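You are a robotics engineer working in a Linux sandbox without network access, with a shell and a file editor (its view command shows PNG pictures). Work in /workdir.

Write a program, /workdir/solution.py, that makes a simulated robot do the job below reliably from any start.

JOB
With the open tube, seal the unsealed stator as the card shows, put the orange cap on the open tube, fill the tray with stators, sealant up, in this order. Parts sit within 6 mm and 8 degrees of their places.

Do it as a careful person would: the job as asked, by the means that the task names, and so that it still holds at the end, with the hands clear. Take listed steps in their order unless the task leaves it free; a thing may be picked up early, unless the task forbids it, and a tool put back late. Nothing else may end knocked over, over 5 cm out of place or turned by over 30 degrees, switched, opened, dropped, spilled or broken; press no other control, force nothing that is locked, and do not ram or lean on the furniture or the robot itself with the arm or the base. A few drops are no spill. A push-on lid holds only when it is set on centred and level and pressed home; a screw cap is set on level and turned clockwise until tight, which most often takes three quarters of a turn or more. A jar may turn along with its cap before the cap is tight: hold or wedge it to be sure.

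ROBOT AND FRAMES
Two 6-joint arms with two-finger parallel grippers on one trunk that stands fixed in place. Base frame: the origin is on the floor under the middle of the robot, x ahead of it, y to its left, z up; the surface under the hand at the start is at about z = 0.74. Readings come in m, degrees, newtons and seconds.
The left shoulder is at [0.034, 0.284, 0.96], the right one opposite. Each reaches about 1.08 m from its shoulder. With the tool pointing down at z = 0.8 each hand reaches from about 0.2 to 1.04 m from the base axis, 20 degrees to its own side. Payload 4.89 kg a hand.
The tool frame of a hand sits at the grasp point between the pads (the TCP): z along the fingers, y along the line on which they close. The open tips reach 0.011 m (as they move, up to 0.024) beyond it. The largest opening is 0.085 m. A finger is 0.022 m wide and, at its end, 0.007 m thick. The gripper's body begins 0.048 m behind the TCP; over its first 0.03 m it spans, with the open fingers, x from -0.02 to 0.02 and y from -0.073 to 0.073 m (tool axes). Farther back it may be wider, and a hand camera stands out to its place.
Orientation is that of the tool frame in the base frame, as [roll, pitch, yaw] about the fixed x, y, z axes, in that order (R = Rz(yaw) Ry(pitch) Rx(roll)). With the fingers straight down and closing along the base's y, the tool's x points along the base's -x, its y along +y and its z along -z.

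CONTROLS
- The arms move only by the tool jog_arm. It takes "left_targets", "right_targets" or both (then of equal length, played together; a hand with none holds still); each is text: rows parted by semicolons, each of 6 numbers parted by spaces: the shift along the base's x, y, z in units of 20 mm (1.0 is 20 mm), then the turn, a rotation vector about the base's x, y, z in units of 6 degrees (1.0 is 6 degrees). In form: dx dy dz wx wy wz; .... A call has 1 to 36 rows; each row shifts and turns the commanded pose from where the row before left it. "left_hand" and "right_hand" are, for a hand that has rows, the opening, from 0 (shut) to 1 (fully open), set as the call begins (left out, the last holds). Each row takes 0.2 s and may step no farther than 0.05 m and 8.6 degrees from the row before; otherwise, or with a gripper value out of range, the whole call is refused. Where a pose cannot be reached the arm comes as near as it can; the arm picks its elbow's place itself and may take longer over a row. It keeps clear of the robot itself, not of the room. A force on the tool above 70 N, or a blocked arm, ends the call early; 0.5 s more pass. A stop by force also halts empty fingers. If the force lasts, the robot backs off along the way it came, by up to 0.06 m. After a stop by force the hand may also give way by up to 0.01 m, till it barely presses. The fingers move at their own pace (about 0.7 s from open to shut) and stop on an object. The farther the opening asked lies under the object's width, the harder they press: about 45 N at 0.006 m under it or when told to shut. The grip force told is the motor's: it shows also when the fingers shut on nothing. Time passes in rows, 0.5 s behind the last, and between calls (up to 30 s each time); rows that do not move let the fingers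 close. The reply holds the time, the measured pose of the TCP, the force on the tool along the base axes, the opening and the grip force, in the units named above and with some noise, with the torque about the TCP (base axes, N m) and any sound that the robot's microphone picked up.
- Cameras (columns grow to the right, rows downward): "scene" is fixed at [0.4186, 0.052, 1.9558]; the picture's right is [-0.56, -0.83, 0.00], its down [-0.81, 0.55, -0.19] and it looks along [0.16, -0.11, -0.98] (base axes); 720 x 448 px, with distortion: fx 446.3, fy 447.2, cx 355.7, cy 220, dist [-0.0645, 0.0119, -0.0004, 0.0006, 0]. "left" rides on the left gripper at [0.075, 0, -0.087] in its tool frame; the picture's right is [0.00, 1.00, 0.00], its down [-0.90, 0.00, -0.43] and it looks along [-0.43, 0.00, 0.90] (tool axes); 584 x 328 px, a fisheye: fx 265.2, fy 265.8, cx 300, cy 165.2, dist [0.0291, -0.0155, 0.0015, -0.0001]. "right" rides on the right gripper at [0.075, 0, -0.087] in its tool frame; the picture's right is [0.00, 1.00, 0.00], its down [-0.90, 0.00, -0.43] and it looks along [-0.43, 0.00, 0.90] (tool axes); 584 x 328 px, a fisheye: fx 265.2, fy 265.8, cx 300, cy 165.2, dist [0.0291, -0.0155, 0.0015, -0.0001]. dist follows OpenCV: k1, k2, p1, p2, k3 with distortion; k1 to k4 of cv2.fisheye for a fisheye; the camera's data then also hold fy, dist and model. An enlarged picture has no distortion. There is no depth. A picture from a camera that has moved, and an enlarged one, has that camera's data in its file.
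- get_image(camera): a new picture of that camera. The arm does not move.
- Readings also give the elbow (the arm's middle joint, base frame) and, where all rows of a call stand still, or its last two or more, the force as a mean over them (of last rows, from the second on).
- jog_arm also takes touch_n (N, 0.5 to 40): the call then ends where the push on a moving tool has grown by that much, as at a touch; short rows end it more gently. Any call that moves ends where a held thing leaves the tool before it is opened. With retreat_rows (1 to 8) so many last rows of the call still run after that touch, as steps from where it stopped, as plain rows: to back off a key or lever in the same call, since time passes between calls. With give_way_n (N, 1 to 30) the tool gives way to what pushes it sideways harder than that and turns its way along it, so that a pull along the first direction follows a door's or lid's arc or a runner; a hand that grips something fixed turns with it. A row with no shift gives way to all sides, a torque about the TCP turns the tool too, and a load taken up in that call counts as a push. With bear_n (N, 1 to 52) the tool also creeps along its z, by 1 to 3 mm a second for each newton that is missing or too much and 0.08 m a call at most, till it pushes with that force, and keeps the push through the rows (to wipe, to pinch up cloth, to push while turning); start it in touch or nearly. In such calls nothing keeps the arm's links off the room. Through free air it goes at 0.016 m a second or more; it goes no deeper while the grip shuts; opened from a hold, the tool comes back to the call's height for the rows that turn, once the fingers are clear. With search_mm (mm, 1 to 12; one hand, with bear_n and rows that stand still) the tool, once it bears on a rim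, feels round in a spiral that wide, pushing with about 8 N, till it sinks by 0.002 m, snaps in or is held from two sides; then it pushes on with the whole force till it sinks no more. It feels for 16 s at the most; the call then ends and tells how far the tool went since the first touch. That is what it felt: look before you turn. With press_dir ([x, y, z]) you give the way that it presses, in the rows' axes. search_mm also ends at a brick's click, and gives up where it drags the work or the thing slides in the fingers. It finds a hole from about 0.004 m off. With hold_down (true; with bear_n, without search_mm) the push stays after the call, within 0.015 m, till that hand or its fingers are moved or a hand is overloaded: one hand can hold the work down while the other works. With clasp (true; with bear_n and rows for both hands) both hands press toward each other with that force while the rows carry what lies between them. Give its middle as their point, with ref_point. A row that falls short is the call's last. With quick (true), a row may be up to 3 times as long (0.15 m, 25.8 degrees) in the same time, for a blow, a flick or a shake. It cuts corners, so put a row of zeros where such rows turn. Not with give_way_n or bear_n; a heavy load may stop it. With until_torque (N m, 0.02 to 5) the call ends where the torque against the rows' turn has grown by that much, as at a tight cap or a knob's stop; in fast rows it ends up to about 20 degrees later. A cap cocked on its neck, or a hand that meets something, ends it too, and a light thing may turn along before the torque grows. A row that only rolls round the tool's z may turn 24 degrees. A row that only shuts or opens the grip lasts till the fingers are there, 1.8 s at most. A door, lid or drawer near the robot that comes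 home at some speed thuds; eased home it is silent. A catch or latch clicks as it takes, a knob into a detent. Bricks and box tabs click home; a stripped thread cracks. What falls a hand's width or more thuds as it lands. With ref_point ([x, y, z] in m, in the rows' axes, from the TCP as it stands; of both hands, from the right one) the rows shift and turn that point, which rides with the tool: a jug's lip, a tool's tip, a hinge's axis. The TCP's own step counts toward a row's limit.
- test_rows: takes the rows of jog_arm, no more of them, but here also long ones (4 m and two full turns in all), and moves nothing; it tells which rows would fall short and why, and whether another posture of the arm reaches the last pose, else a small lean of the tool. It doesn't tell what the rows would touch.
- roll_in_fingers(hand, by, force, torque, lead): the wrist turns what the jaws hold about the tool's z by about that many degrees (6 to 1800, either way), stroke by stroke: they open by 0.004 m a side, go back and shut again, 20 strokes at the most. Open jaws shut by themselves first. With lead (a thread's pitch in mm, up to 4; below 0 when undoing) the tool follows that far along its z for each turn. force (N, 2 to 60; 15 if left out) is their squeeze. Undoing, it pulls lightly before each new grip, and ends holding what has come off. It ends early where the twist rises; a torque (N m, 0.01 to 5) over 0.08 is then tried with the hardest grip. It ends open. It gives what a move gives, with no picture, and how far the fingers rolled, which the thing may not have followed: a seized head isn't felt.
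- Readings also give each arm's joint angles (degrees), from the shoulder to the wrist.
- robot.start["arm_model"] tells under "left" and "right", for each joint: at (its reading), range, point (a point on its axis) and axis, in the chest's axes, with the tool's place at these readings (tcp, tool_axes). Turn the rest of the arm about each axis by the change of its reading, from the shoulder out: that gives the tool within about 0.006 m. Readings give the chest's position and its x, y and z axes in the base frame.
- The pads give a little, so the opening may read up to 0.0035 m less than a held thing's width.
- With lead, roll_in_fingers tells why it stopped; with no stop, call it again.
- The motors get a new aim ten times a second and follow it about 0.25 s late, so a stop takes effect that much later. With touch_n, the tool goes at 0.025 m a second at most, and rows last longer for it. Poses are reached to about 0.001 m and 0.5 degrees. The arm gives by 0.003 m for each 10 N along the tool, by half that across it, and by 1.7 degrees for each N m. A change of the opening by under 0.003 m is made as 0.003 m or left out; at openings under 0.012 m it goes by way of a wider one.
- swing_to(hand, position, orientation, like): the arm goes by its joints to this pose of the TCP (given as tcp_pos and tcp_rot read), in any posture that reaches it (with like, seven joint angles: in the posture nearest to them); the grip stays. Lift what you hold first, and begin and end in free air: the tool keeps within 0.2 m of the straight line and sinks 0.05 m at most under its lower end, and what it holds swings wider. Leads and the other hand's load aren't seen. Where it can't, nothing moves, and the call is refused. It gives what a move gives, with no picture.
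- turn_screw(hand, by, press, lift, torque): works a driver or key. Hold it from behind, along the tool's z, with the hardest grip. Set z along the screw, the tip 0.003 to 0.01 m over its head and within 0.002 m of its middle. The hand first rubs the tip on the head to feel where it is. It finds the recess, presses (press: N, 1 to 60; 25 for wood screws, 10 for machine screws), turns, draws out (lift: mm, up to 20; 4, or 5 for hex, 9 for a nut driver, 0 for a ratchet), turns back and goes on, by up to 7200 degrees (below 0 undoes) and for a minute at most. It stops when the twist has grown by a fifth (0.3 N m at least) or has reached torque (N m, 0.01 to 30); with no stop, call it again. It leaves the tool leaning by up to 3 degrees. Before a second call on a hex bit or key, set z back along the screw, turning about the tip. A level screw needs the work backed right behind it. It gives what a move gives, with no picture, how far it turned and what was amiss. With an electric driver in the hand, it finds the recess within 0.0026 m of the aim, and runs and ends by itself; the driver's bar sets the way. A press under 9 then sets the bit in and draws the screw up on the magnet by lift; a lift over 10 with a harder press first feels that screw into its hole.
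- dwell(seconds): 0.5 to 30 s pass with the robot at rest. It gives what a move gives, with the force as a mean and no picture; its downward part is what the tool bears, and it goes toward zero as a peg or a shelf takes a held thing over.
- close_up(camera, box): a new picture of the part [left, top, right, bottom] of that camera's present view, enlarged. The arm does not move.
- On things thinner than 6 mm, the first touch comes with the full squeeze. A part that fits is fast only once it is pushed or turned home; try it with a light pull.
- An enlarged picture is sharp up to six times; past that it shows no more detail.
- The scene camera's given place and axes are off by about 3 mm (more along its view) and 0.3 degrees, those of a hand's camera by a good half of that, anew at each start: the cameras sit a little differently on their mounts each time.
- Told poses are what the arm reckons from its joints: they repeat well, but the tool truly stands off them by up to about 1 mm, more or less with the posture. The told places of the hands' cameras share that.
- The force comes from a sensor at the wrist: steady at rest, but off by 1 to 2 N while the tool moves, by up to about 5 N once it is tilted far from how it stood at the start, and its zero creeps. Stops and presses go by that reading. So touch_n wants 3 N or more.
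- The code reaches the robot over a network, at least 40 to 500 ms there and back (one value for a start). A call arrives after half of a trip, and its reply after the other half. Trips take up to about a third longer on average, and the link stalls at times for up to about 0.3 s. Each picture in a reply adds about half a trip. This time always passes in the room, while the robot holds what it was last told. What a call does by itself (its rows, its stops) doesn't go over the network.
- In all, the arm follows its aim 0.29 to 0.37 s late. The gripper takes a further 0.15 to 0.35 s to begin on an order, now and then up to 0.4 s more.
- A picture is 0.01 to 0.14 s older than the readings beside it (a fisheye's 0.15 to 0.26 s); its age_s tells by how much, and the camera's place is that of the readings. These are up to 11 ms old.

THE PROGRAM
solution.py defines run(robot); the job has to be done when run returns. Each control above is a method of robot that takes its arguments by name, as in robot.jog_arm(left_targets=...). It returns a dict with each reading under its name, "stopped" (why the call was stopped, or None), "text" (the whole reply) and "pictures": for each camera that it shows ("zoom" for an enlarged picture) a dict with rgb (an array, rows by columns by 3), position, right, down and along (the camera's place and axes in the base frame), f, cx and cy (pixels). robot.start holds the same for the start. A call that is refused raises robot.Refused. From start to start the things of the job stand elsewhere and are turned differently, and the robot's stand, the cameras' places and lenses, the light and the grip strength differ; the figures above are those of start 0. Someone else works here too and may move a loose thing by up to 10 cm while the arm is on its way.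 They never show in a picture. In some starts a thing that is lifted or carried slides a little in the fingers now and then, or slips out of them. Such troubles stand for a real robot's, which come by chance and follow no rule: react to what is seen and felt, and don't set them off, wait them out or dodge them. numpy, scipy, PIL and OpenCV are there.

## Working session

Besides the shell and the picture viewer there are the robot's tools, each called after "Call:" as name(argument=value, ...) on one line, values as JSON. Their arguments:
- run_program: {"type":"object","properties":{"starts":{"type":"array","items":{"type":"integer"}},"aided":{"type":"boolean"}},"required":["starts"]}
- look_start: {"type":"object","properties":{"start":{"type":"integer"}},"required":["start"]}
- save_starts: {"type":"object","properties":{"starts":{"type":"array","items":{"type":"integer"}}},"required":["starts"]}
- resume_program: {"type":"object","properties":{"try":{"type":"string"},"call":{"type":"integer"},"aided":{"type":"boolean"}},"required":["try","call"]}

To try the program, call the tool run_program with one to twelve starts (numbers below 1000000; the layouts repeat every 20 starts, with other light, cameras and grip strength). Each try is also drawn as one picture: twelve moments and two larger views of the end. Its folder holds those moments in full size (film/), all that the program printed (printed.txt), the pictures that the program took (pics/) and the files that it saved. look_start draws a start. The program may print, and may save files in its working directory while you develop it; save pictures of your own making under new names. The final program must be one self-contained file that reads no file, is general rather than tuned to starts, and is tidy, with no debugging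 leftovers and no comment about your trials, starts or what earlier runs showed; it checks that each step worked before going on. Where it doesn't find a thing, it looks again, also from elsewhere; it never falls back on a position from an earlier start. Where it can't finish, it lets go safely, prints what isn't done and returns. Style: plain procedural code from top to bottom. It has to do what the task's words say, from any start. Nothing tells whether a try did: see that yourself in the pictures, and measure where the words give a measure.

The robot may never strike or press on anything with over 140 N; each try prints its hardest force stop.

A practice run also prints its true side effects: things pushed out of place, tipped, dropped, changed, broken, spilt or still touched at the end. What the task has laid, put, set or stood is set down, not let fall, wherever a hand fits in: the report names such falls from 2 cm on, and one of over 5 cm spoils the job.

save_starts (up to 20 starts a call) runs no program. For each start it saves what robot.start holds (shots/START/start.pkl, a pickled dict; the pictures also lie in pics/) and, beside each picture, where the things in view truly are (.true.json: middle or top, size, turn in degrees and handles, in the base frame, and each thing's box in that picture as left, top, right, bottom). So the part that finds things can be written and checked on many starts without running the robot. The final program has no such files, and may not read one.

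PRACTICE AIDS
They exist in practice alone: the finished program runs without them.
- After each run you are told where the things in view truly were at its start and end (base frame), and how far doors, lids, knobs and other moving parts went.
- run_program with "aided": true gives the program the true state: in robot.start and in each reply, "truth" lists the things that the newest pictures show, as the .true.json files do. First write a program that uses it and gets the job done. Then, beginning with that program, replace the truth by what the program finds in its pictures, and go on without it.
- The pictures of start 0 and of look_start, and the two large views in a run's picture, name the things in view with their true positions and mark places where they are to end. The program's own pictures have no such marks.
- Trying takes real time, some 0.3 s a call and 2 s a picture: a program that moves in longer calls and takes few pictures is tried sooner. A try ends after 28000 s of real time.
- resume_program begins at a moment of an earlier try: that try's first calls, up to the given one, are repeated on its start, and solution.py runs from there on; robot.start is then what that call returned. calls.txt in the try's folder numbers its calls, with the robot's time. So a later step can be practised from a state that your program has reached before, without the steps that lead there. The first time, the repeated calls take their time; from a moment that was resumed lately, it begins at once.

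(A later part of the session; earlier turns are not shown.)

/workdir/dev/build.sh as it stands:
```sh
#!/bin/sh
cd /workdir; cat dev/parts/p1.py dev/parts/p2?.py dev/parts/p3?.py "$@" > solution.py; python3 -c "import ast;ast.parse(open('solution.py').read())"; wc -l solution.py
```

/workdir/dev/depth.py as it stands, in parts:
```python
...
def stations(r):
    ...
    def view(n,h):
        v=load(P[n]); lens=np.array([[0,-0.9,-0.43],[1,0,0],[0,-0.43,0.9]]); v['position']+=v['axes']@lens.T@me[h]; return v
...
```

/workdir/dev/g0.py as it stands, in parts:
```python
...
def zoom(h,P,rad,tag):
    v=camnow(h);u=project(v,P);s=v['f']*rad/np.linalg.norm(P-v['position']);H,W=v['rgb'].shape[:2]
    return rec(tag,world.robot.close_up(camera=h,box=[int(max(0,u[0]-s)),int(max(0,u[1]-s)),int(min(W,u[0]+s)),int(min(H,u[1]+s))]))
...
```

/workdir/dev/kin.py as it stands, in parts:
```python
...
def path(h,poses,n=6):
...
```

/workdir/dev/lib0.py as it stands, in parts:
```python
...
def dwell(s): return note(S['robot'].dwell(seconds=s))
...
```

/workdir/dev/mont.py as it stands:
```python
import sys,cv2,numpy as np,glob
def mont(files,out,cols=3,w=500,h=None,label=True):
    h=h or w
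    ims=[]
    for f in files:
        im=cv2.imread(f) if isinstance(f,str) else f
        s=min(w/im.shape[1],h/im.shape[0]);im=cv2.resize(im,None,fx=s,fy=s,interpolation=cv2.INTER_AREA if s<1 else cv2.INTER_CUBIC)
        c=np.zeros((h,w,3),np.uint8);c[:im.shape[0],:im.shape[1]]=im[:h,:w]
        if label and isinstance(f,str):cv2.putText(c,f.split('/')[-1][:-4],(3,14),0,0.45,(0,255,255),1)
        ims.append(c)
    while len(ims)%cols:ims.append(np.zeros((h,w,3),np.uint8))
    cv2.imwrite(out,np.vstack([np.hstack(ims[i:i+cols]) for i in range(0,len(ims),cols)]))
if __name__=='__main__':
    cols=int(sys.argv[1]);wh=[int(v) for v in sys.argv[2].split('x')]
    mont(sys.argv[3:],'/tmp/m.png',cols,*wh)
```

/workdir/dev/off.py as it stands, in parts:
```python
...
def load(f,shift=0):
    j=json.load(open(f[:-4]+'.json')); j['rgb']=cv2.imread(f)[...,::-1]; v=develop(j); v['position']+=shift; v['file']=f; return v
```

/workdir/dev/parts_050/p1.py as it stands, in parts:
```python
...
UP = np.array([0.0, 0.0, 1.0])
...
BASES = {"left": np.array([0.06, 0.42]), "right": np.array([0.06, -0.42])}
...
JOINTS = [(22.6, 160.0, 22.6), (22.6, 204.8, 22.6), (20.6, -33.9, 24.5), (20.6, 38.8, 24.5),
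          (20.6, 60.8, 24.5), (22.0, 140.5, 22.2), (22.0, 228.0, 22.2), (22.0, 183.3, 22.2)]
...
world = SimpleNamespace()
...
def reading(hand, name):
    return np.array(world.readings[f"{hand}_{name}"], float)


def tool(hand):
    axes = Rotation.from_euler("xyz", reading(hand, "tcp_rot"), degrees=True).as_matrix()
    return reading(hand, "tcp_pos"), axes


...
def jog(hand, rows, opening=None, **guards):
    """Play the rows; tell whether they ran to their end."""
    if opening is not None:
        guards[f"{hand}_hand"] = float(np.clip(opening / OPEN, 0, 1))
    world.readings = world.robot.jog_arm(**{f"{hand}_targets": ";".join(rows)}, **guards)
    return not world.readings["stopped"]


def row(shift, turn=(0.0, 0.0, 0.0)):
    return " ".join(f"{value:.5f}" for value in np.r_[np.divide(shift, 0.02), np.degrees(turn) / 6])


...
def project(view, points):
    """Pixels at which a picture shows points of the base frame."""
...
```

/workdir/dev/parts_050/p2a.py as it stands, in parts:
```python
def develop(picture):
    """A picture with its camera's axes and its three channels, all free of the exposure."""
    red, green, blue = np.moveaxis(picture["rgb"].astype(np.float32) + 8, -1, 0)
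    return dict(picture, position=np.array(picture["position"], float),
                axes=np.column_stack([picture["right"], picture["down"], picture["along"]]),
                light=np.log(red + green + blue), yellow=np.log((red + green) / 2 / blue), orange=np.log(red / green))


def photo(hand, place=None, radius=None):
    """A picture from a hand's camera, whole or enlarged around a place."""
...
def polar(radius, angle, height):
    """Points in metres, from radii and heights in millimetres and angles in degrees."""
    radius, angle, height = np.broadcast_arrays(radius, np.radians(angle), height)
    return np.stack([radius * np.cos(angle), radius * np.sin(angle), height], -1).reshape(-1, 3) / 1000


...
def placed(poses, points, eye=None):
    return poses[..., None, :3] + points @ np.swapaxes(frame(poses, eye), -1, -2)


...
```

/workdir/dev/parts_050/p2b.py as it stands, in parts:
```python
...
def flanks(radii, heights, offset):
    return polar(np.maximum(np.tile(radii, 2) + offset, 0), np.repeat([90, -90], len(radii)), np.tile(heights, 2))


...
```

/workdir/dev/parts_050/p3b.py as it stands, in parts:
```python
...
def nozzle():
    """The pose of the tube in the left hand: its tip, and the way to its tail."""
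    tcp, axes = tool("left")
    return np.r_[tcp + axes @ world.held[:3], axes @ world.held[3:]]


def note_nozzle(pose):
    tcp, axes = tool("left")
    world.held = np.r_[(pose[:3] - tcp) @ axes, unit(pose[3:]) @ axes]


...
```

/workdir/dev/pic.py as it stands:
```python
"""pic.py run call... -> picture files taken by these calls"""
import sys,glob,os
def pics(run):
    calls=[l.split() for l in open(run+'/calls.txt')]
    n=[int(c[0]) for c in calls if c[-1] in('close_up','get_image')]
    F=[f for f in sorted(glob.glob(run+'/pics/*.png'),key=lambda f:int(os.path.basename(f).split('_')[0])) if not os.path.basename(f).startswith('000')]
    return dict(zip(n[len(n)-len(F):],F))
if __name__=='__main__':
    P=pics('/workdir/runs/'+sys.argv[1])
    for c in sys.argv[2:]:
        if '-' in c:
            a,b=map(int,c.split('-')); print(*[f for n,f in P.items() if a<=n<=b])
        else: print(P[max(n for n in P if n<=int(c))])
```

```bash
cd /workdir && cat dev/parts/p3c.py dev/parts/p3d.py; cat dev/x_look.py dev/dabs.py dev/aim.py
```

```text
# Capping

def find_cap():
    """The middle of the cap on the bench, and the way from there to its mouth."""
    for view in outlooks("right", world.cap):
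        for points in spot_caps(view, world.cap, 0.4)[:2]:
            place = points.mean(0)
            for _ in range(3):
                move("right", at_height(place, TABLE + 0.22) - attitude(0, -15) @ MOUNT, 0, -15, 0.04)
                found = spot_caps(photo("right", place, 0.06), place, 0.05)
                if not found:
                    break
                before, place = place, found[0].mean(0)
                if apart(before, place) < 0.015:
                    spans, ways = np.linalg.eigh(np.cov(found[0].T))
                    runs = (found[0] - place) @ ways[:, 2]
                    if spans[2] < 4 * spans[1]:
                        return place, -UP
                    return place, -np.sign(np.mean(runs ** 3)) * ways[:, 2]
    raise RuntimeError("the cap was not found")


def take_cap():
    """Take the cap with the right hand; give the yaw and tilt that hold its mouth down, and the mouth's place."""
    for _ in range(5):
        world.cap, mouthward = find_cap()
        if mouthward[2] < -0.5:
            yaw, tilt, upright = 90, 0, 0
            tcp, mouth = at_height(world.cap, TABLE + 0.035), at_height(world.cap, TABLE)
        else:
            yaw, tilt, upright = bearing(-mouthward), -35, 55
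            mouth = at_height(world.cap + 0.0175 * mouthward, TABLE + 0.007)
            tcp = at_height(mouth - 0.026 * mouthward, TABLE + 0.012) - 0.017 * attitude(yaw, tilt)[:, 2]
        if move("right", tcp + 0.035 * UP, yaw, tilt) and lower("right", tcp):
            grip("right", 0.006)
            tcp, axes = tool("right")
            if holds("right") and reading("right", "width") < 0.016 and rise("right", tcp[2] + 0.045):
                return 90, upright, (mouth - tcp) @ axes
        grip("right", 0.04)
    raise RuntimeError("the cap could not be taken")


def fit_cap(views, mouth):
    seeds = scatter(np.r_[mouth, UP], [0.006, 0.006, 0.008, 0.2, 0.2, 0], 8000)
    return fit(views, cap_model, seeds, [0.001, 0.001, 0.001, 0.02, 0.02, 0], 0.002, 0.0003)


def cap_depth():
    """How far down the upright nozzle the cap's mouth lies, or None if the cap is not on it."""
    pose = nozzle()
    view = photo("left", pose[:3] + 0.025 * pose[3:], 0.04)
    depths = np.arange(0.01, 0.05, 0.0001)
    scores = likeness([view], cap_model, np.array([np.r_[pose[:3] + depth * pose[3:], -pose[3:]] for depth in depths]),
                      0.0005)
    return depths[np.argmax(scores)] if scores.max() > 0.25 else None


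def stand_tube():
    """Hold the tube upright, its tail all but on the bench so that the grip stays light; tell whether it is so."""
    straddle_tube(10)
    top = at_height(world.tube_home[:3] + 0.085 * world.tube_home[3:], TABLE + 0.175)
    if not (lift_tube() and rise("left", TABLE + 0.09) and point_nozzle(top + 0.015 * UP, 60, 90)):
        return False
    watch(top - 0.01 * UP)
    if see_nozzle() is None:
        return False
    point_nozzle(top, 60, 90, step=0.003, touch_n=3)
    return holds("left") and see_nozzle() is not None


def carry_cap(route, offset, yaw, tilt):
    """Take the held cap's mouth, at this offset from the TCP, through these places; tell whether it got there."""
    return all(move("right", place - offset, yaw, tilt) and holds("right") for place in route)


def slip_cap_on():
    """Measure the held cap beside the upright nozzle and slide it on; if it won't go, put it back."""
    yaw, tilt, mouth = take_cap()
    offset, tip = attitude(yaw, tilt) @ mouth, nozzle()[:3]
    approach = [at_height(tip - [0, 0.1, 0], TABLE + 0.05), tip - [0, 0.1, 0.025], tip - [0, 0.03, 0.025]]
    crossing = [approach[-1], tip + [0, -0.03, 0.012], tip + 0.012 * UP]
    beside = carry_cap(approach, offset, yaw, tilt)
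    for _ in range(3):
        if not (beside and holds("left")):
            break
        tcp = tool("right")[0]
        pose, score = fit_cap([photo(hand, tcp + offset + 0.015 * UP, 0.03) for hand in BASES], tcp + offset)
        if score < 0.25:
            break
        offset = pose[:3] - tcp
        if carry_cap(crossing[1:], offset, yaw, tilt):
            lower("right", tip + 0.034 * nozzle()[3:] - offset, 3)
            if (tool("right")[0] + offset)[2] < tip[2] - 0.02:
                grip("right", 0.035)
                rise("right", tip[2] + 0.05)
                return
        beside = carry_cap(crossing[::-1], offset, yaw, tilt)
    if holds("right") and carry_cap([*approach[1::-1], at_height(world.cap, TABLE + 0.03)], offset, yaw, tilt):
        lower("right", at_height(world.cap, TABLE - 0.003) - offset)
    grip("right", 0.035)


def press_cap():
    """Press on the cap with shut fingertips while the bench backs the tube; tell whether it clicked."""
    contact = nozzle()[:3] + 0.028 * UP
    move("right", contact + 0.022 * UP, 90, 0)
    grip("right", 0)
    lower("right", contact - 0.006 * UP)
    for _ in range(14):
        clicked = "snap" in world.readings["text"]
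        if clicked or reading("right", "wrist_force")[2] > 48:
            break
        jog("right", [row(-0.001 * UP)] * 2)
    rise("right", contact[2] + 0.04)
    return clicked


def put_tube_back():
    park("right")
    if holds("left"):
        rise("left", tool("left")[0][2] + 0.02)
        lay_tube()


def cap_tube():
    world.cap, standing = world.stator[:3] - [0, 0.13, 0], False
    for _ in range(10):
        if not (standing and holds("left")):
            put_tube_back()
            standing = stand_tube()
        elif cap_depth() is None:
            slip_cap_on()
        elif press_cap():
            put_tube_back()
            park("left")
            return
    raise RuntimeError("the cap did not click home")


# Filling the tray

def pocket_of(pose):
    """The pocket in which a stator is seated, or None."""
    gaps = apart(placed(world.tray, POCKETS), pose)
    return int(np.argmin(gaps)) if gaps.min() < 0.01 and pose[2] < TABLE + 0.005 and lean(pose) < 5 else None


def check_pocket(hand, pocket):
    """Look at a pocket from where the hand is, and note whether a stator is seated in it."""
    target = placed(world.tray, POCKETS)[pocket]
    pose, score = sight_stator(photo(hand, target + 0.02 * UP, 0.06), target, 0.01)
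    world.seated.discard(pocket)
    if score > 0.35 and pocket_of(pose) == pocket:
        world.seated.add(pocket)


def next_pocket(hand):
    """The free pocket that this hand reaches best as against the other."""
    other = "left" if hand == "right" else "right"
    pockets = placed(world.tray, POCKETS)
    costs = apart(pockets, BASES[hand]) ** 8 - apart(pockets, BASES[other]) ** 8
    return min(set(range(len(POCKETS))) - world.seated, key=lambda pocket: costs[pocket])


def next_stator(hand, duds):
    """A stator for this hand that is not yet seated, strays on the tray first; and the places of those around it."""
    side = 1 if hand == "left" else -1
    for shift in (None, (-0.15, 0.35), (0.1, 0.35), (-0.2, 0)):
        view = see_tray(hand) if shift is None else look_down(hand, world.tray[:2] + np.multiply(shift, [1, side]))
        filled = placed(world.tray, POCKETS)[list(world.seated)]
        found = [(place, score) for place, score in spot_stators(view) if np.all(apart(filled, place) > 0.025)]
        sure = [place for place, score in found if score > 0.48]
        strays = [place for place, _ in found if on_tray(place, -0.01)]
        loose = [place for place in sure if side * (place[1] - world.tray[1] - 0.1) > 0]
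        loose.sort(key=lambda place: apart(place, world.tray))
        for place in strays + loose:
            if apart(place, BASES[hand]) < 1 and all(apart(place, dud) > 0.02 for dud in duds):
                return place, [other for other in sure if apart(other, place) > 0.05]
    return None, []


def take_stator(hand, pose, yaw, tilt):
    """Grip a stator by its rim and lift it clear of the tray; tell whether it is held."""
    along = attitude(yaw, tilt)[:, 2]
    tcp = hub(pose) - 0.009 * along
    if move(hand, tcp - 0.028 * along, yaw, tilt):
        lower(hand, tcp, 5)
        if np.linalg.norm(tool(hand)[0] - tcp) < 0.008:
            grip(hand, 0.072)
            if holds(hand) and reading(hand, "width") > 0.076:
                return rise(hand, max(TABLE + 0.077, tcp[2] + 0.025 + lean(pose) / 1500)) and holds(hand)
    return False


def seat_stator(hand, pose, pocket, tilt):
    """Carry the held stator, whose pose is given in the tool frame, to a pocket and set it down there."""
    centre, across = pose
    for _ in range(4):
        _, yaw, lowest = pocket_stance(hand, pocket, tilt)
        axes, target = attitude(yaw, tilt), placed(world.tray, POCKETS)[pocket]
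        if not move(hand, at_height(target - axes @ centre, max(tool(hand)[0][2], TABLE + 0.077)), yaw, tilt):
            return
        tcp, axes = tool(hand)
        guess = np.r_[tcp + axes @ centre - 0.021 * UP, bearing(axes @ across), 0, 0]
        view = photo(hand, hub(guess), 0.06)
        found, score = fit([view], stator_model, scatter(guess, [0.008, 0.008, 0.005, 15, 15, 15], 5000),
                           [0.001, 0.001, 0.002, 3, 3, 3], 0.002, 0.0003, 600)
        found = found if score > 0.42 else guess
        centre = (hub(found) - tcp) @ axes
        if lean(found) > 8:
            tilt += np.degrees(np.arcsin(frame(found)[:, 2] @ heading(yaw)))
            continue
        shift = target - found[:3]
        move(hand, at_height(tcp + shift, tcp[2] + shift[2] + 0.04))
        lower(hand, at_height(tcp + shift, max(lowest, tcp[2] + shift[2] + 0.002)))
        if not holds(hand):
            return
        if (tool(hand)[0] + axes @ centre)[2] - 0.021 < target[2] + 0.017:
            grip(hand, 0.083)
            rise(hand, TABLE + 0.13)
            check_pocket(hand, pocket)
            return
        see_tray(hand)
    raise RuntimeError("a stator would not go into its pocket")


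def fill_with(hand):
    """Seat every stator that this hand can find."""
    duds = []
    for _ in range(20):
        place, others = next_stator(hand, duds) if len(world.seated) < len(POCKETS) else (None, [])
        if place is None:
            break
        pocket = next_pocket(hand)
        pose, _ = inspect(hand, place, others, pocket)
        if pose is None:
            duds.append(place)
        elif pocket_of(pose) is not None:
            duds.append(place)
            world.seated.add(pocket_of(pose))
        else:
            yaw, tilt, level = plan_grasp(hand, pose, others, pocket)
            if take_stator(hand, pose, yaw, tilt):
                axes = attitude(yaw, tilt)
                seat_stator(hand, (0.009 * UP, frame(pose)[:, 0] @ axes), pocket, level)
            if pocket not in world.seated:
                near = apart(placed(world.tray, POCKETS), tool(hand)[0]) < 0.1
                world.seated -= set(np.flatnonzero(near))
                grip(hand, OPEN)
    park(hand)


def fill_tray():
    for _ in range(3):
        for hand in BASES:
            fill_with(hand)
        for hand, side in zip(BASES, (1, -1)):
            see_tray(hand)
            for pocket in np.flatnonzero(side * POCKETS[:, 1] > 0):
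                check_pocket(hand, pocket)
            park(hand)
        if len(world.seated) == len(POCKETS):
            return
    raise RuntimeError(f"only {len(world.seated)} stators are seated")


# The job

def let_go():
    """Set down whatever a hand still holds, and take both hands away."""
    for hand in ("right", "left"):
        if holds(hand):
            lower(hand, at_height(tool(hand)[0], TABLE + 0.025), 3)
            grip(hand, OPEN)
        park(hand)


def run(robot):
    steps = [("sealing the stator", seal_stator), ("capping the tube", cap_tube), ("filling the tray", fill_tray)]
    try:
        get_bearings(robot)
        while steps:
            steps[0][1]()
            steps.pop(0)
    except (RuntimeError, robot.Refused) as trouble:
        print(f"Not done: {', '.join(name for name, _ in steps)} ({trouble}).")
        let_go()

def run(robot):
    world.robot, world.readings, world.wall = robot, robot.dwell(seconds=0.5), -2
    park('right')
    import json
    for name in ('119', '123'):
        pass
    spot = np.array(SPOT)
    for yaw, tilt in ((0, -25), (90, 5), (-90, 5), (0, 10)):
        axes = attitude(yaw, tilt)
        look = axes @ np.array([-0.43, 0, 0.9])
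        move('left', spot + 0.021 * UP - 0.17 * look - axes @ MOUNT, yaw, tilt)
        robot.close_up(camera='left', box=[245, 110, 355, 220])
"""dabs.py run -> before/after montage of each dab"""
import sys,re,json,cv2,numpy as np
sys.path.insert(0,'/workdir/dev')
from pic import pics
from mont import mont
def dabs(run):
    P=pics(run);out=[];start=None
    for l in open(run+'/log.txt'):
        m=re.search(r'#(\d+) +< change ([\d.]+)',l)
        if m: out.append([P[max(n for n in P if n<int(m[1]))],P[int(m[1])],float(m[2]),None,False])
        if 'DATA' in l and 'True' in l: out[-1][-1]=True
    return out
if __name__=='__main__':
    ims=[]
    for r in sys.argv[1:]:
        D=dabs('/workdir/runs/'+r)
        for k in (0,1):
            for i in range(11):
                if i>=len(D): ims.append(np.zeros((9,9,3),np.uint8));continue
                im=cv2.imread(D[i][k]);im=cv2.resize(im,(190,190),interpolation=cv2.INTER_AREA)
                cv2.circle(im,(95,95),2,(0,0,255),1)
                if k: cv2.putText(im,'%.2f %s'%(D[i][2],'BAD' if D[i][4] else ''),(3,14),0,0.5,(0,255,255),1)
                ims.append(im)
    mont(ims,'/tmp/m.png',11,175)
"""aim.py n run... -> before pictures of dab n with believed joint (green) and tip (red)"""
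exec(open('/workdir/dev/off.py').read())
ims=[]
for r in sys.argv[2:]:
    run='/workdir/runs/'+r; L=open(run+'/log.txt').read(); P=pics(run)
    me=np.array(re.search(r"'left': array\(\[(.*?)\]",L[L.rindex('mount'):]).group(1).split(','),float)
    T=list(re.finditer(r'#(\d+) +> touch_joint \(\[(.*?)\]',L))
    for n in map(int,sys.argv[1].split(',')):
        m=T[n]; j=np.array(m[2].split(),float); v=load(P[int(m[1])+1]); v['position']+=attitude(DABBING[0],22)@me
        im=cv2.resize(cv2.imread(v['file']),(460,460),interpolation=cv2.INTER_CUBIC); k=460/v['light'].shape[0]
        for q,c in ((j,(0,255,0)),(j+0.016*UP,(0,0,255))):
            cv2.drawMarker(im,tuple(((project(v,q)+0.5)*k).astype(int)),c,cv2.MARKER_CROSS,10,1)
        cv2.putText(im,'%s %d'%(r[-3:],n),(3,14),0,0.5,(0,255,255),1); ims.append(im)
mont(ims,'/tmp/m.png',4,460)
```

```bash
cd /workdir && tail -22 solution.py && cat /tmp/spot.py; ls runs | tail -20
```

```text
    try:
        get_bearings(robot)
        while steps:
            steps[0][1]()
            steps.pop(0)
    except (RuntimeError, robot.Refused) as trouble:
        print(f"Not done: {', '.join(name for name, _ in steps)} ({trouble}).")
        let_go()
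SPOT=[0.487,-0.155,0.74]

def run(robot):
    world.robot, world.readings, world.wall = robot, robot.dwell(seconds=0.5), -2
    park('right')
    import json
    for name in ('119', '123'):
        pass
    spot = np.array(SPOT)
    for yaw, tilt in ((0, -25), (90, 5), (-90, 5), (0, 10)):
        axes = attitude(yaw, tilt)
        look = axes @ np.array([-0.43, 0, 0.9])
        move('left', spot + 0.021 * UP - 0.17 * look - axes @ MOUNT, yaw, tilt)
        robot.close_up(camera='left', box=[245, 110, 355, 220])
SPOT=[0.487,-0.155,0.74]
047_start0
047_start16
047_start17
047_start18
047_start2
047_start3
048_start16
049_start0
049_start16
049_start17
049_start2
049_start3
050_start116
050_start117
050_start118
050_start119
050_start120
050_start121
050_start122
050_start123
```

Call:
resume_program(try="050_start123", call=320)

```text
start 123: the program ran to its end; ended at 448 s after 10 calls; force stops 0; side effects: harm booked: fouled (batch stator0, law seal: 0 to 1); harm booked: stray ml (batch stator0, law seal: 0.0 to 0.1122); picture: runs/051_start123/film.png
truly, at the start (base frame, m): open tube middle [0.496, 0.051, 0.75], turned -80.0 degrees; unsealed stator middle [0.487, -0.155, 0.753], turned -94.0 degrees; taped stator middle [0.517, 0.279, 0.753], turned 64.0 degrees; taped stator middle [0.644, 0.216, 0.753], turned -84.0 degrees; taped stator middle [0.906, 0.233, 0.753], turned 61.0 degrees; taped stator middle [0.615, 0.486, 0.753], turned -20.0 degrees; taped stator middle [0.662, 0.336, 0.753], turned -40.0 degrees; taped stator middle [0.855, 0.406, 0.753], turned 88.0 degrees; taped stator middle [0.625, -0.418, 0.753], turned 130.0 degrees; taped stator middle [0.811, -0.385, 0.753], turned 104.0 degrees; taped stator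 middle [0.838, -0.536, 0.753], turned -93.0 degrees; taped stator middle [0.495, -0.599, 0.753], turned -95.0 degrees; taped stator middle [0.668, -0.544, 0.753], turned -112.0 degrees; orange cap middle [0.525, -0.256, 0.76], turned -84.0 degrees; batch stator tray middle [0.76, -0.08, 0.758], turned 0.0 degrees; white plug middle [0.615, 0.58, 0.746], turned 90.0 degrees
truly, at the end (base frame, m): open tube middle [0.495, 0.053, 0.75], turned -80.0 degrees; unsealed stator middle [0.487, -0.155, 0.753], turned -94.0 degrees; taped stator middle [0.517, 0.279, 0.753], turned 64.0 degrees; taped stator middle [0.644, 0.216, 0.753], turned -84.0 degrees; taped stator middle [0.906, 0.233, 0.753], turned 61.0 degrees; taped stator middle [0.615, 0.486, 0.753], turned -20.0 degrees; taped stator middle [0.662, 0.336, 0.753], turned -40.0 degrees; taped stator middle [0.855, 0.406, 0.753], turned 88.0 degrees; taped stator middle [0.625, -0.418, 0.753], turned 130.0 degrees; taped stator middle [0.811, -0.385, 0.753], turned 104.0 degrees; taped stator middle [0.838, -0.536, 0.753], turned -93.0 degrees; taped stator middle [0.495, -0.599, 0.753], turned -95.0 degrees; taped stator middle [0.668, -0.544, 0.753], turned -112.0 degrees; orange cap middle [0.525, -0.256, 0.76], turned -84.0 degrees; batch stator tray middle [0.76, -0.08, 0.758], turned 0.0 degrees
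```

```bash
cd /workdir && ls runs/051_start123/pics | tail; python3 dev/mont.py 2 600x600 $(ls runs/051_start123/pics/*zoom*.png | tail -4)
```

```text
364_zoom.json
364_zoom.png
366_zoom.json
366_zoom.png
368_zoom.json
368_zoom.png
370_zoom.json
370_zoom.png
```

View /tmp/m.png

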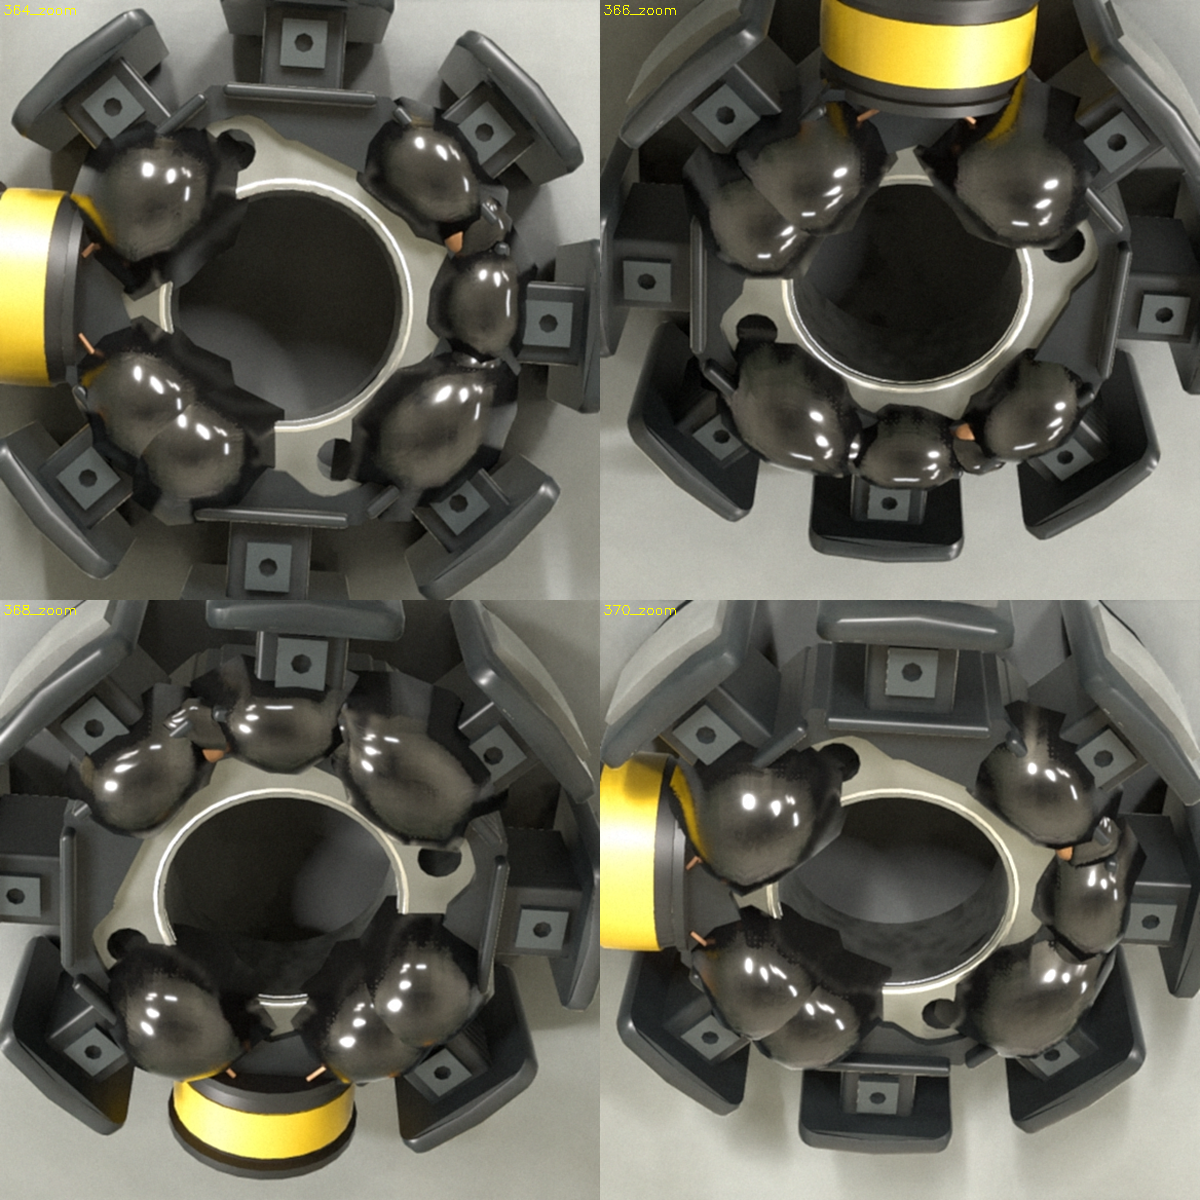

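```bash
cd /workdir && cat dev/trace.py dev/off.py dev/depth.py; grep -n -A14 "> seal_joints" runs/050_start123/log.txt | cut -c1-260 | head -30; grep -n -B8 -A6 "> touch_joint" runs/050_start123/log.txt | cut -c1-260 | head -50
```

```text
# ---- dev trace
import time as _time, functools as _ft, traceback as _tb
np.set_printoptions(precision=4, suppress=True, linewidth=200, legacy='1.25')
_L = []; _N = [0, 0]
def _fmt(x):
    if isinstance(x, dict): return 'view'
    if isinstance(x, (tuple, list)): return '(' + ','.join(_fmt(v) for v in x[:6]) + ')'
    if isinstance(x, (float, np.floating)): return '%.4g' % x
    if callable(x): return x.__name__
    if isinstance(x, np.ndarray) and x.size > 8: return 'arr'
    return str(x)
def _log(s): _L.append('%6.1f #%d %s%s' % (world.readings['clock'] if hasattr(world, 'readings') else 0, _N[1], ' ' * _N[0], s))
def _wrapf(name, enter=False):
    f = globals()[name]
    @_ft.wraps(f)
    def g(*a, **k):
        if enter: _log('> %s %s' % (name, _fmt(a))); _N[0] += 1
        try: r = f(*a, **k)
        finally:
            if enter: _N[0] -= 1
        if name == 'fit':
            if a[1] is not blot_model and not (a[1] is stator_model and a[4] == 0.003): _log('fit %s %s' % (a[1].__name__, _fmt(r)))
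        elif name == 'move':
            h = a[0]; e = (tool(h)[0] - a[1]) * 1000
            _log('move %s %s %s err %s F%s w%.4f g%.1f%s' % (h[0], a[1].round(4), np.round(stance(h)), e.round(1), reading(h, 'wrist_force'), reading(h, 'width'), reading(h, 'gripper_force'), '' if r else ' FAIL'))
        elif name == 'grip':
            h = a[0]; _log('grip %s %.4f w%.4f g%.1f' % (h[0], a[1], reading(h, 'width'), reading(h, 'gripper_force')))
        elif name == 'jog':
            e = [l[:110] for l in world.readings['text'].split('\n') if not l.startswith(('left', 'right', 'chest', 'clock', 'hardest', 'stops so'))]
            if e: _log('NOTE %s' % e)
        else: _log('< %s %s' % (name, _fmt(r)))
        return r
    globals()[name] = g
for _n in 'fit move grip jog plan_grasp bare_joints bead_volume spot_wall cap_depth pocket_of close_on_tube change'.split(): _wrapf(_n)
for _n in 'see_tray inspect find_stator calibrate find_tube locate_tube fetch_tube lift_tube lay_tube see_nozzle draw_bead dab touch_joint seal_joints find_cap take_cap stand_tube slip_cap_on press_cap next_stator take_stator seat_stator fill_with seal_stator cap_tube fill_tray'.split(): _wrapf(_n, True)
class _Count:
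    def __init__(s, r): s.r = r
    def __getattr__(s, n):
        f = getattr(s.r, n)
        if n in ('start', 'Refused'): return f
        def g(*a, **k):
            _N[1] += 1; return f(*a, **k)
        return g
_run = run
def run(robot):
    try: _run(_Count(robot))
    except BaseException: _L.append(_tb.format_exc()); raise
    finally:
        _log('mount %s' % getattr(world, 'mount_error', None)); open('log.txt', 'w').write('\n'.join(_L) + '\n')
import sys,re,json,glob,time
sys.path.insert(0,'/workdir/dev')
import numpy as np,cv2
from pic import pics
from mont import mont
np.set_printoptions(precision=4,suppress=True,linewidth=200,legacy='1.25')
for p in 'p1 p2a p2b p2c'.split(): exec(open(f'/workdir/dev/parts/{p}.py').read())
def load(f,shift=0):
    j=json.load(open(f[:-4]+'.json')); j['rgb']=cv2.imread(f)[...,::-1]; v=develop(j); v['position']+=shift; v['file']=f; return v
exec(open('/workdir/dev/off.py').read())
def vec(s): return np.array(s.replace(',',' ').split(),float)
def stations(r):
    run='/workdir/runs/'+r; L=open(run+'/log.txt').read(); P=pics(run); tail=L[L.rindex('mount'):]
    me={h:vec(re.search(r"'%s': array\(\[(.*?)\]"%h,tail).group(1)) for h in BASES}
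    def view(n,h):
        v=load(P[n]); lens=np.array([[0,-0.9,-0.43],[1,0,0],[0,-0.43,0.9]]); v['position']+=v['axes']@lens.T@me[h]; return v
    out=[]
    for m in re.finditer(r'#(\d+) +> dab \(\[(.*?)\],\[(.*?)\],\[(.*?)\]\)\n(?:.*\n){1,2}?.*#(\d+) +> see_nozzle.*\n.*fit nozzle_model \(\[(.*?)\],(.*?)\)\n(?:.*\n){1,4}?.*#(\d+) +fit stator_model \(\[(.*?)\],(.*?)\)',L):
        n=int(m[5]); out.append(dict(stator=vec(m[2]),wit=vec(m[3]),joint=vec(m[4]),pose=vec(m[6]),score=float(m[7]),found=vec(m[9]),fs=float(m[10]),L=view(n+1,'left'),R=view(n+2,'right'),W=view(int(m[8]),'right')))
    return out
if __name__=='__main__':
  for r in sys.argv[1:]:
    S=stations(r); a=[];b=[];c=[]
    for s in S[:8]:
        p=s['pose']; ray=unit(p[:3]-s['L']['position']); d=np.linalg.norm(p[:3]-s['L']['position'])
        q,sc=fit([s['L']],nozzle_model,[np.r_[p[:3]+t*ray,p[3:]] for t in np.linspace(-0.008,0.008,33)],[0.0005,0.0005,0.001,0.01,0.01,0.01],0.0004,0.0002)
        a.append('%.1f'%(d*1000)); b.append('%+.1f'%((q[:3]-p[:3])@ray*1000)); c.append('%.1f,%.1f'%tuple((s['found']-s['wit'])[:2]*1000))
    print(r[-3:],'d',*a,'| mono',*b,'| wit',*c[:5])
43:  45.6 #22  > seal_joints ([  0.4866  -0.1553   0.74   -93.6755   0.       0.    ],((22.6,160,22.6),(22.6,204.8,22.6),(20.6,-33.9,24.5),(20.6,38.8,24.5),(20.6,60.8,24.5),(22,140.5,22.2)))
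44-  51.4 #23   move r [ 0.5719 -0.257   0.9379] [130.  20.] err [-0.   1.8 -0.8] F[ 0.6 -0.9  2.3] w0.0850 g0.0
45-  53.5 #24   move l [ 0.4999 -0.1187  0.859 ] [70. 22.] err [-0.2 -0.2  0.3] F[-1.   0.   0.5] w0.0850 g0.1
46-  53.5 #25   fit stator_model ([  0.4866  -0.1551   0.74   -94.7342   0.       0.    ],0.5926)
47-  53.5 #26   fit stator_model ([  0.4891  -0.1558   0.74   -94.1702   0.       0.    ],0.5693)
48-  53.5 #26   > draw_bead ()
49-  55.9 #27    grip l 0.0420 w0.0425 g0.1
50-  55.9 #27    > locate_tube (False)
51-  55.9 #27     > find_tube ()
52-  60.8 #28      move r [ 0.42   -0.4221  1.08  ] [0. 0.] err [-0.2 -0.9  0.2] F[ 0.9 -0.2 -0.3] w0.0850 g0.2
53-  62.1 #29      move l [ 0.4997 -0.1189  0.86  ] [70. 22.] err [ 0.   0.  -0.7] F[-0.9  0.8 -0.6] w0.0425 g0.1
54-  65.8 #30      move l [0.5678 0.0232 1.0595] [ -0. -25.] err [-0.6 -0.3  0.2] F[-0.2  0.  -0.6] w0.0425 g0.0
55-  65.8 #31      fit tube_model ([ 0.4269 -0.0236  0.8068 -0.6539 -0.7496 -0.1025],0.1146)
56-  65.8 #31      fit tube_model ([ 0.257  -0.0284  0.7694  0.9853  0.1343 -0.1053],0.3436)
57-  65.8 #31      fit tube_model ([ 0.2569 -0.0284  0.7692  0.9853  0.1344 -0.1057],0.3439)
122- 117.1 #56   > dab ([  0.4866  -0.1551   0.74   -94.7342   0.       0.    ],[  0.4891  -0.1558   0.74   -94.1702   0.       0.    ],[ 0.4961 -0.1345  0.7626])
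123- 120.2 #57    move l [0.5227 0.0002 0.861 ] [70. 22.] err [-0.2 -0.7 -0.3] F[-0.5  0.1 -0.6] w0.0293 g8.1
124- 120.2 #57    > see_nozzle ([-0.0025  0.0007  0.    ])
125- 120.2 #59     fit nozzle_model ([ 0.5094 -0.0346  0.7807  0.1973  0.5583  0.8059],0.6065)
126- 120.2 #59     < bead_volume 35.57
127- 120.2 #59    < see_nozzle 35.57
128- 122.5 #60    move l [ 0.5077 -0.1034  0.86  ] [70. 25.] err [-0.4  0.  -0.1] F[-0.4  0.  -0.2] w0.0293 g8.8
129- 122.5 #61    fit stator_model ([  0.4892  -0.1558   0.74   -94.8562   0.       0.    ],0.5502)
130: 122.5 #61    > touch_joint ([ 0.4961 -0.1345  0.7626])
131- 134.9 #73     move l [ 0.5077 -0.1034  0.86  ] [70. 25.] err [-0.7 -0.3 -0.2] F[-0.3  0.5 -0.3] w0.0293 g8.2
132- 134.9 #74     < change 0.8968
133- 134.9 #74    < touch_joint True
134- 136.7 #75    move l [ 0.5216 -0.0021  0.8614] [70. 25.] err [-0.   0.7 -0.2] F[-0.9 -0.1 -0.4] w0.0293 g7.7
135- 136.7 #76    fit nozzle_model ([ 0.5111 -0.0293  0.7796  0.1905  0.5161  0.8351],0.692)
136- 136.7 #76    < bead_volume 2.855
--
166- 156.0 #91   > dab ([  0.4866  -0.1551   0.74   -94.7342   0.       0.    ],[  0.4891  -0.1558   0.74   -94.1702   0.       0.    ],[ 0.4788 -0.1338  0.7626])
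167- 159.1 #92    move l [0.5215 0.0008 0.8604] [70. 22.] err [ 0.4 -0.3 -0.1] F[-1.   0.4 -0.2] w0.0289 g8.2
168- 159.1 #92    > see_nozzle ([-0.0025  0.0007  0.    ])
169- 159.1 #94     fit nozzle_model ([ 0.5101 -0.0341  0.7813  0.1854  0.554   0.8116],0.5613)
170- 159.1 #94     < bead_volume 33.52
171- 159.1 #94    < see_nozzle 33.52
172- 161.5 #95    move l [ 0.4897 -0.1014  0.8586] [70. 24.] err [-0.4  0.4 -1.4] F[-0.7  1.2  0.1] w0.0289 g8.1
173- 161.5 #96    fit stator_model ([  0.4889  -0.1562   0.74   -94.0344   0.       0.    ],0.5697)
174: 161.5 #96    > touch_joint ([ 0.4788 -0.1338  0.7626])
175- 174.0 #108     move l [ 0.4897 -0.1014  0.8586] [70. 24.] err [ 0.7  1.1 -0.3] F[-1.3  0.5  0.2] w0.0289 g8.7
176- 174.0 #109     < change 0.6825
177- 174.0 #109    < touch_joint True
178- 175.9 #110    move l [ 0.5208 -0.0008  0.86  ] [70. 24.] err [-0.2 -0.  -0. ] F[-1.5 -0.1  0.2] w0.0289 g8.0
179- 175.9 #111    fit nozzle_model ([ 0.5101 -0.0312  0.7799  0.1488  0.4357  0.8877],0.6777)
180- 175.9 #111    < bead_volume 3.263
--
207- 194.0 #124   > dab ([  0.4866  -0.1551   0.74   -94.7342   0.       0.    ],[  0.4891  -0.1558   0.74   -94.1702   0.       0.    ],[ 0.4737 -0.1712  0.7645])
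208- 197.1 #125    move l [ 0.5209 -0.0008  0.8597] [70. 24.] err [ 0.5 -0.2  0.1] F[-0.7  1.2 -1. ] w0.0285 g8.1
209- 197.1 #125    > see_nozzle ([-0.0025  0.0007  0.    ])
210- 197.1 #127     fit nozzle_model ([ 0.5108 -0.0338  0.7807  0.1781  0.5417  0.8215],0.6282)
211- 197.1 #127     < bead_volume 33.52
212- 197.1 #127    < see_nozzle 33.52
213- 199.7 #128    move l [ 0.4842 -0.1394  0.86  ] [70. 24.] err [ 0.1 -0.6 -0.6] F[-1.5  1.  -0.3] w0.0285 g8.3
214- 199.7 #129    fit stator_model ([  0.4891  -0.1558   0.74   -94.0624   0.       0.    ],0.568)
215: 199.7 #129    > touch_joint ([ 0.4737 -0.1712  0.7645])
216- 212.1 #141     move l [ 0.4842 -0.1394  0.86  ] [70. 24.] err [-0.2  0.5  0.4] F[-1.1  1.  -0.3] w0.0285 g7.8
217- 212.1 #142     < change 0.9444
218- 212.1 #142    < touch_joint True
219- 214.4 #143    move l [ 0.5204 -0.0015  0.8595] [70. 24.] err [-0.1  0.3 -0.1] F[-1.3 -0.4  0.3] w0.0285 g8.6
220- 214.4 #144    fit nozzle_model ([ 0.5101 -0.0321  0.7799  0.162   0.4814  0.8614],0.6746)
221- 214.4 #144    < bead_volume 2.145
--
248- 232.4 #157   > dab ([  0.4866  -0.1551   0.74   -94.7342   0.       0.    ],[  0.4891  -0.1558   0.74   -94.1702   0.       0.    ],[ 0.4981 -0.1721  0.7645])
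249- 235.5 #158    move l [ 0.5208 -0.0014  0.8608] [70. 24.] err [-0.3  0.5 -0.1] F[-1.1  0.7 -0.5] w0.0285 g8.7
```

```bash
cd /workdir && cat > dev/hover.py <<'EOF'
"""hover.py n,n run... -> station pictures and witness picture with believed nozzle"""
import sys
argv=sys.argv; __name__='x'
exec(open('/workdir/dev/depth.py').read())
def draw(v,items,size=470):
    im=cv2.imread(v['file']).astype(np.float32); im=(255*(im/255)**0.6).astype(np.uint8)
    k=size/im.shape[0]; im=cv2.resize(im,(size,size),interpolation=cv2.INTER_CUBIC)
    for pts,c in items:
        for q in np.atleast_2d(pts): cv2.circle(im,tuple((((project(v,q)+0.5)*k-0.5)*16).astype(int)),12,c,-1,cv2.LINE_AA,4)
    return im
def outline(p,v):
    run=np.linspace(0,38,14); return placed(p,flanks(1.08+0.1125*run,run,0),v['position'])
ims=[]
for r in argv[2:]:
    S=stations(r)
    for n in map(int,argv[1].split(',')):
        s=S[n]; p=s['pose']; sh=(s['stator']-s['wit'])[:3]
        s['R']['position']+=sh; s['W']['position']+=sh
        h=np.r_[s['joint']+0.016*UP,p[3:]]
        J=placed(s['stator'],polar(*np.transpose(JOINTS))); ring=placed(s['stator'],polar(14.9,np.arange(0,360,15),21))
        ims+=[draw(s['L'],[(outline(p,s['L']),(0,0,255))]),draw(s['R'],[(outline(p,s['R']),(0,0,255))]),draw(s['W'],[(outline(h,s['W']),(0,0,255)),(J,(0,255,0)),(ring,(255,0,0))])]
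mont(ims,'/tmp/m.png',3,470)
EOF
python3 dev/hover.py 0,1 050_start123
```

```text
(no output)
```

View /tmp/m.png

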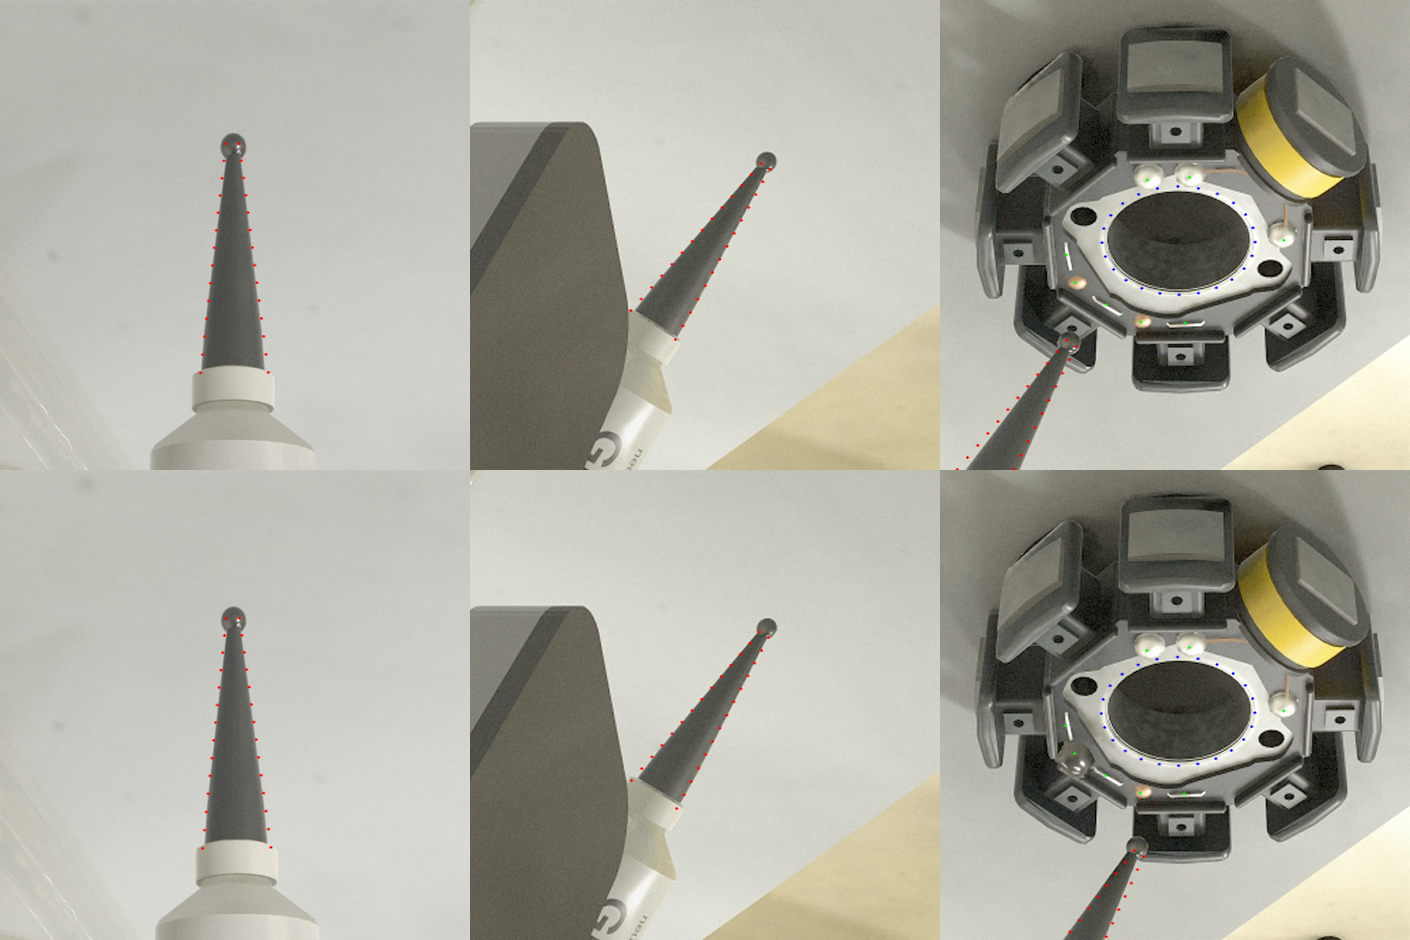

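```bash
cd /workdir && cat dev/resume.py; grep -n "mount" runs/050_start123/log.txt; cat > dev/x_descend.py <<'EOF'

def run(robot):
    world.robot, world.readings, world.wall = robot, robot.dwell(seconds=0.5), -2
    import pickle
    start = pickle.load(open('/workdir/shots/0/start.pkl', 'rb')) if False else None
    world.mount_error = {h: np.zeros(3) for h in BASES}
    world.lens = {}
    for hand in BASES:
        view, (tcp, axes) = develop(robot.get_image(camera=hand)["pictures"][hand]), tool(hand)
        world.lens[hand] = dict(view, position=(view["position"] - tcp) @ axes, axes=axes.T @ view["axes"])
    joint = np.array(JOINT)
    tcp, axes = tool("left")
    note_nozzle(np.r_[np.array(TCP) * 0 + joint + 0.016 * UP + (tcp - np.array(TCP)), 0.19, 0.53, 0.826])
    joint = joint + np.array(OFF)
    for height in (0.009, 0.006, 0.0045, 0.0035, 0.0026, 0.0018, 0.0011, 0.0005, 0.0, 0.0, 0.016):
        jog("left", [row((joint + height * UP - nozzle()[:3]) * [0.5, 0.5, 0.85])])
        print(height, ((nozzle()[:3] - joint) * 1000).round(1), reading("left", "wrist_force"))
        if height < 0.007 or height > 0.01:
            photo("left", joint, 0.012); photo("right", joint, 0.012)
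EOF
echo "JOINT=[0.4788,-0.1338,0.7626]; TCP=[0.4897,-0.1014,0.8586]; OFF=[0,0,0]" > /tmp/spot.py; dev/build.sh /tmp/spot.py dev/x_descend.py
```

```text
# ---- dev resume helper
import pickle as _pk
def restore(robot, k, **state):
    st = _pk.load(open(f'/workdir/shots/{k}/start.pkl', 'rb'))
    world.robot, world.readings, world.lens = robot, st, {}
    for hand in BASES:
        view, (tcp, axes) = develop(st["pictures"][hand]), tool(hand)
        world.lens[hand] = dict(view, position=(view["position"] - tcp) @ axes, axes=axes.T @ view["axes"])
    world.mount_error = {h: np.zeros(3) for h in BASES}
    world.readings = robot.dwell(seconds=0.5)
    for n, v in state.items(): setattr(world, n, v)
1064: 963.2 #621 mount {'left': array([-0.0008,  0.0006,  0.0002]), 'right': array([ 0.0007, -0.0002,  0.0007])}
1200 solution.py
```

Call:
resume_program(try="050_start123", call=96)

```text
start 123: the program ran to its end; ended at 177 s after 34 calls; force stops 0; side effects: batch tube is still touched; picture: runs/052_start123/film.png
truly, at the start (base frame, m): open tube middle [0.496, 0.051, 0.75], turned -80.0 degrees; unsealed stator middle [0.487, -0.155, 0.753], turned -94.0 degrees; taped stator middle [0.517, 0.279, 0.753], turned 64.0 degrees; taped stator middle [0.644, 0.216, 0.753], turned -84.0 degrees; taped stator middle [0.906, 0.233, 0.753], turned 61.0 degrees; taped stator middle [0.615, 0.486, 0.753], turned -20.0 degrees; taped stator middle [0.662, 0.336, 0.753], turned -40.0 degrees; taped stator middle [0.855, 0.406, 0.753], turned 88.0 degrees; taped stator middle [0.625, -0.418, 0.753], turned 130.0 degrees; taped stator middle [0.811, -0.385, 0.753], turned 104.0 degrees; taped stator middle [0.838, -0.536, 0.753], turned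 -93.0 degrees; taped stator middle [0.495, -0.599, 0.753], turned -95.0 degrees; taped stator middle [0.668, -0.544, 0.753], turned -112.0 degrees; orange cap middle [0.525, -0.256, 0.76], turned -84.0 degrees; batch stator tray middle [0.76, -0.08, 0.758], turned 0.0 degrees; white plug middle [0.615, 0.58, 0.746], turned 90.0 degrees
truly, at the end (base frame, m): open tube middle [0.494, -0.089, 0.848], turned 70.0 degrees; unsealed stator middle [0.487, -0.155, 0.753], turned -94.0 degrees; taped stator middle [0.517, 0.279, 0.753], turned 64.0 degrees; taped stator middle [0.644, 0.216, 0.753], turned -84.0 degrees; taped stator middle [0.906, 0.233, 0.753], turned 61.0 degrees; taped stator middle [0.615, 0.486, 0.753], turned -20.0 degrees; taped stator middle [0.662, 0.336, 0.753], turned -40.0 degrees; taped stator middle [0.855, 0.406, 0.753], turned 88.0 degrees; taped stator middle [0.625, -0.418, 0.753], turned 130.0 degrees; taped stator middle [0.811, -0.385, 0.753], turned 104.0 degrees; taped stator middle [0.838, -0.536, 0.753], turned -93.0 degrees; taped stator middle [0.495, -0.599, 0.753], turned -95.0 degrees; taped stator middle [0.668, -0.544, 0.753], turned -112.0 degrees; orange cap middle [0.525, -0.256, 0.76], turned -84.0 degrees; batch stator tray middle [0.76, -0.08, 0.758], turned 0.0 degrees
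0.009 [ 0.2 -0.  10.5] [-1.5  0.8 -0.1]
0.006 [0.1 0.3 5.8] [-0.6  0.3  0.4]
0.0045 [ 0.2 -0.   4.9] [0.  0.1 0. ]
0.0035 [0.1 0.1 3.9] [-0.3  0.2  0.4]
0.0026 [ 0.4 -0.1  2.8] [-0.8  0.2  0.2]
0.0018 [-0.5 -0.7  1.4] [-0.9 -0.2  0.3]
0.0011 [-0.2  0.8  2. ] [-0.8  0.1  0.4]
0.0005 [0.1 0.1 0.4] [-0.4  0.1  0.3]
0.0 [ 0.2 -0.   0.6] [-0.6 -0.2  0.2]
0.0 [-0.7 -0.5 -0.6] [-0.1 -0.5  0.5]
0.016 [ 0.2  0.4 13.3] [-0.5 -0.1 -0.6]
```

```bash
cd /workdir && cat > dev/desc.py <<'EOF'
import sys,glob,cv2,numpy as np
sys.path.insert(0,'/workdir/dev')
from mont import mont
F=sorted(glob.glob('/workdir/runs/%s/pics/*zoom.png'%sys.argv[1]))[-int(sys.argv[2]):]
def g(f):
    im=cv2.imread(f); return (255*(im/255)**0.6).astype(np.uint8)
L=[g(f) for f in F[0::2]]; R=[g(f) for f in F[1::2]]
mont(L[:5]+R[:5]+L[5:10]+R[5:10],'/tmp/m.png',5,290)
EOF
python3 dev/desc.py 052_start123 20
```

```text
(no output)
```

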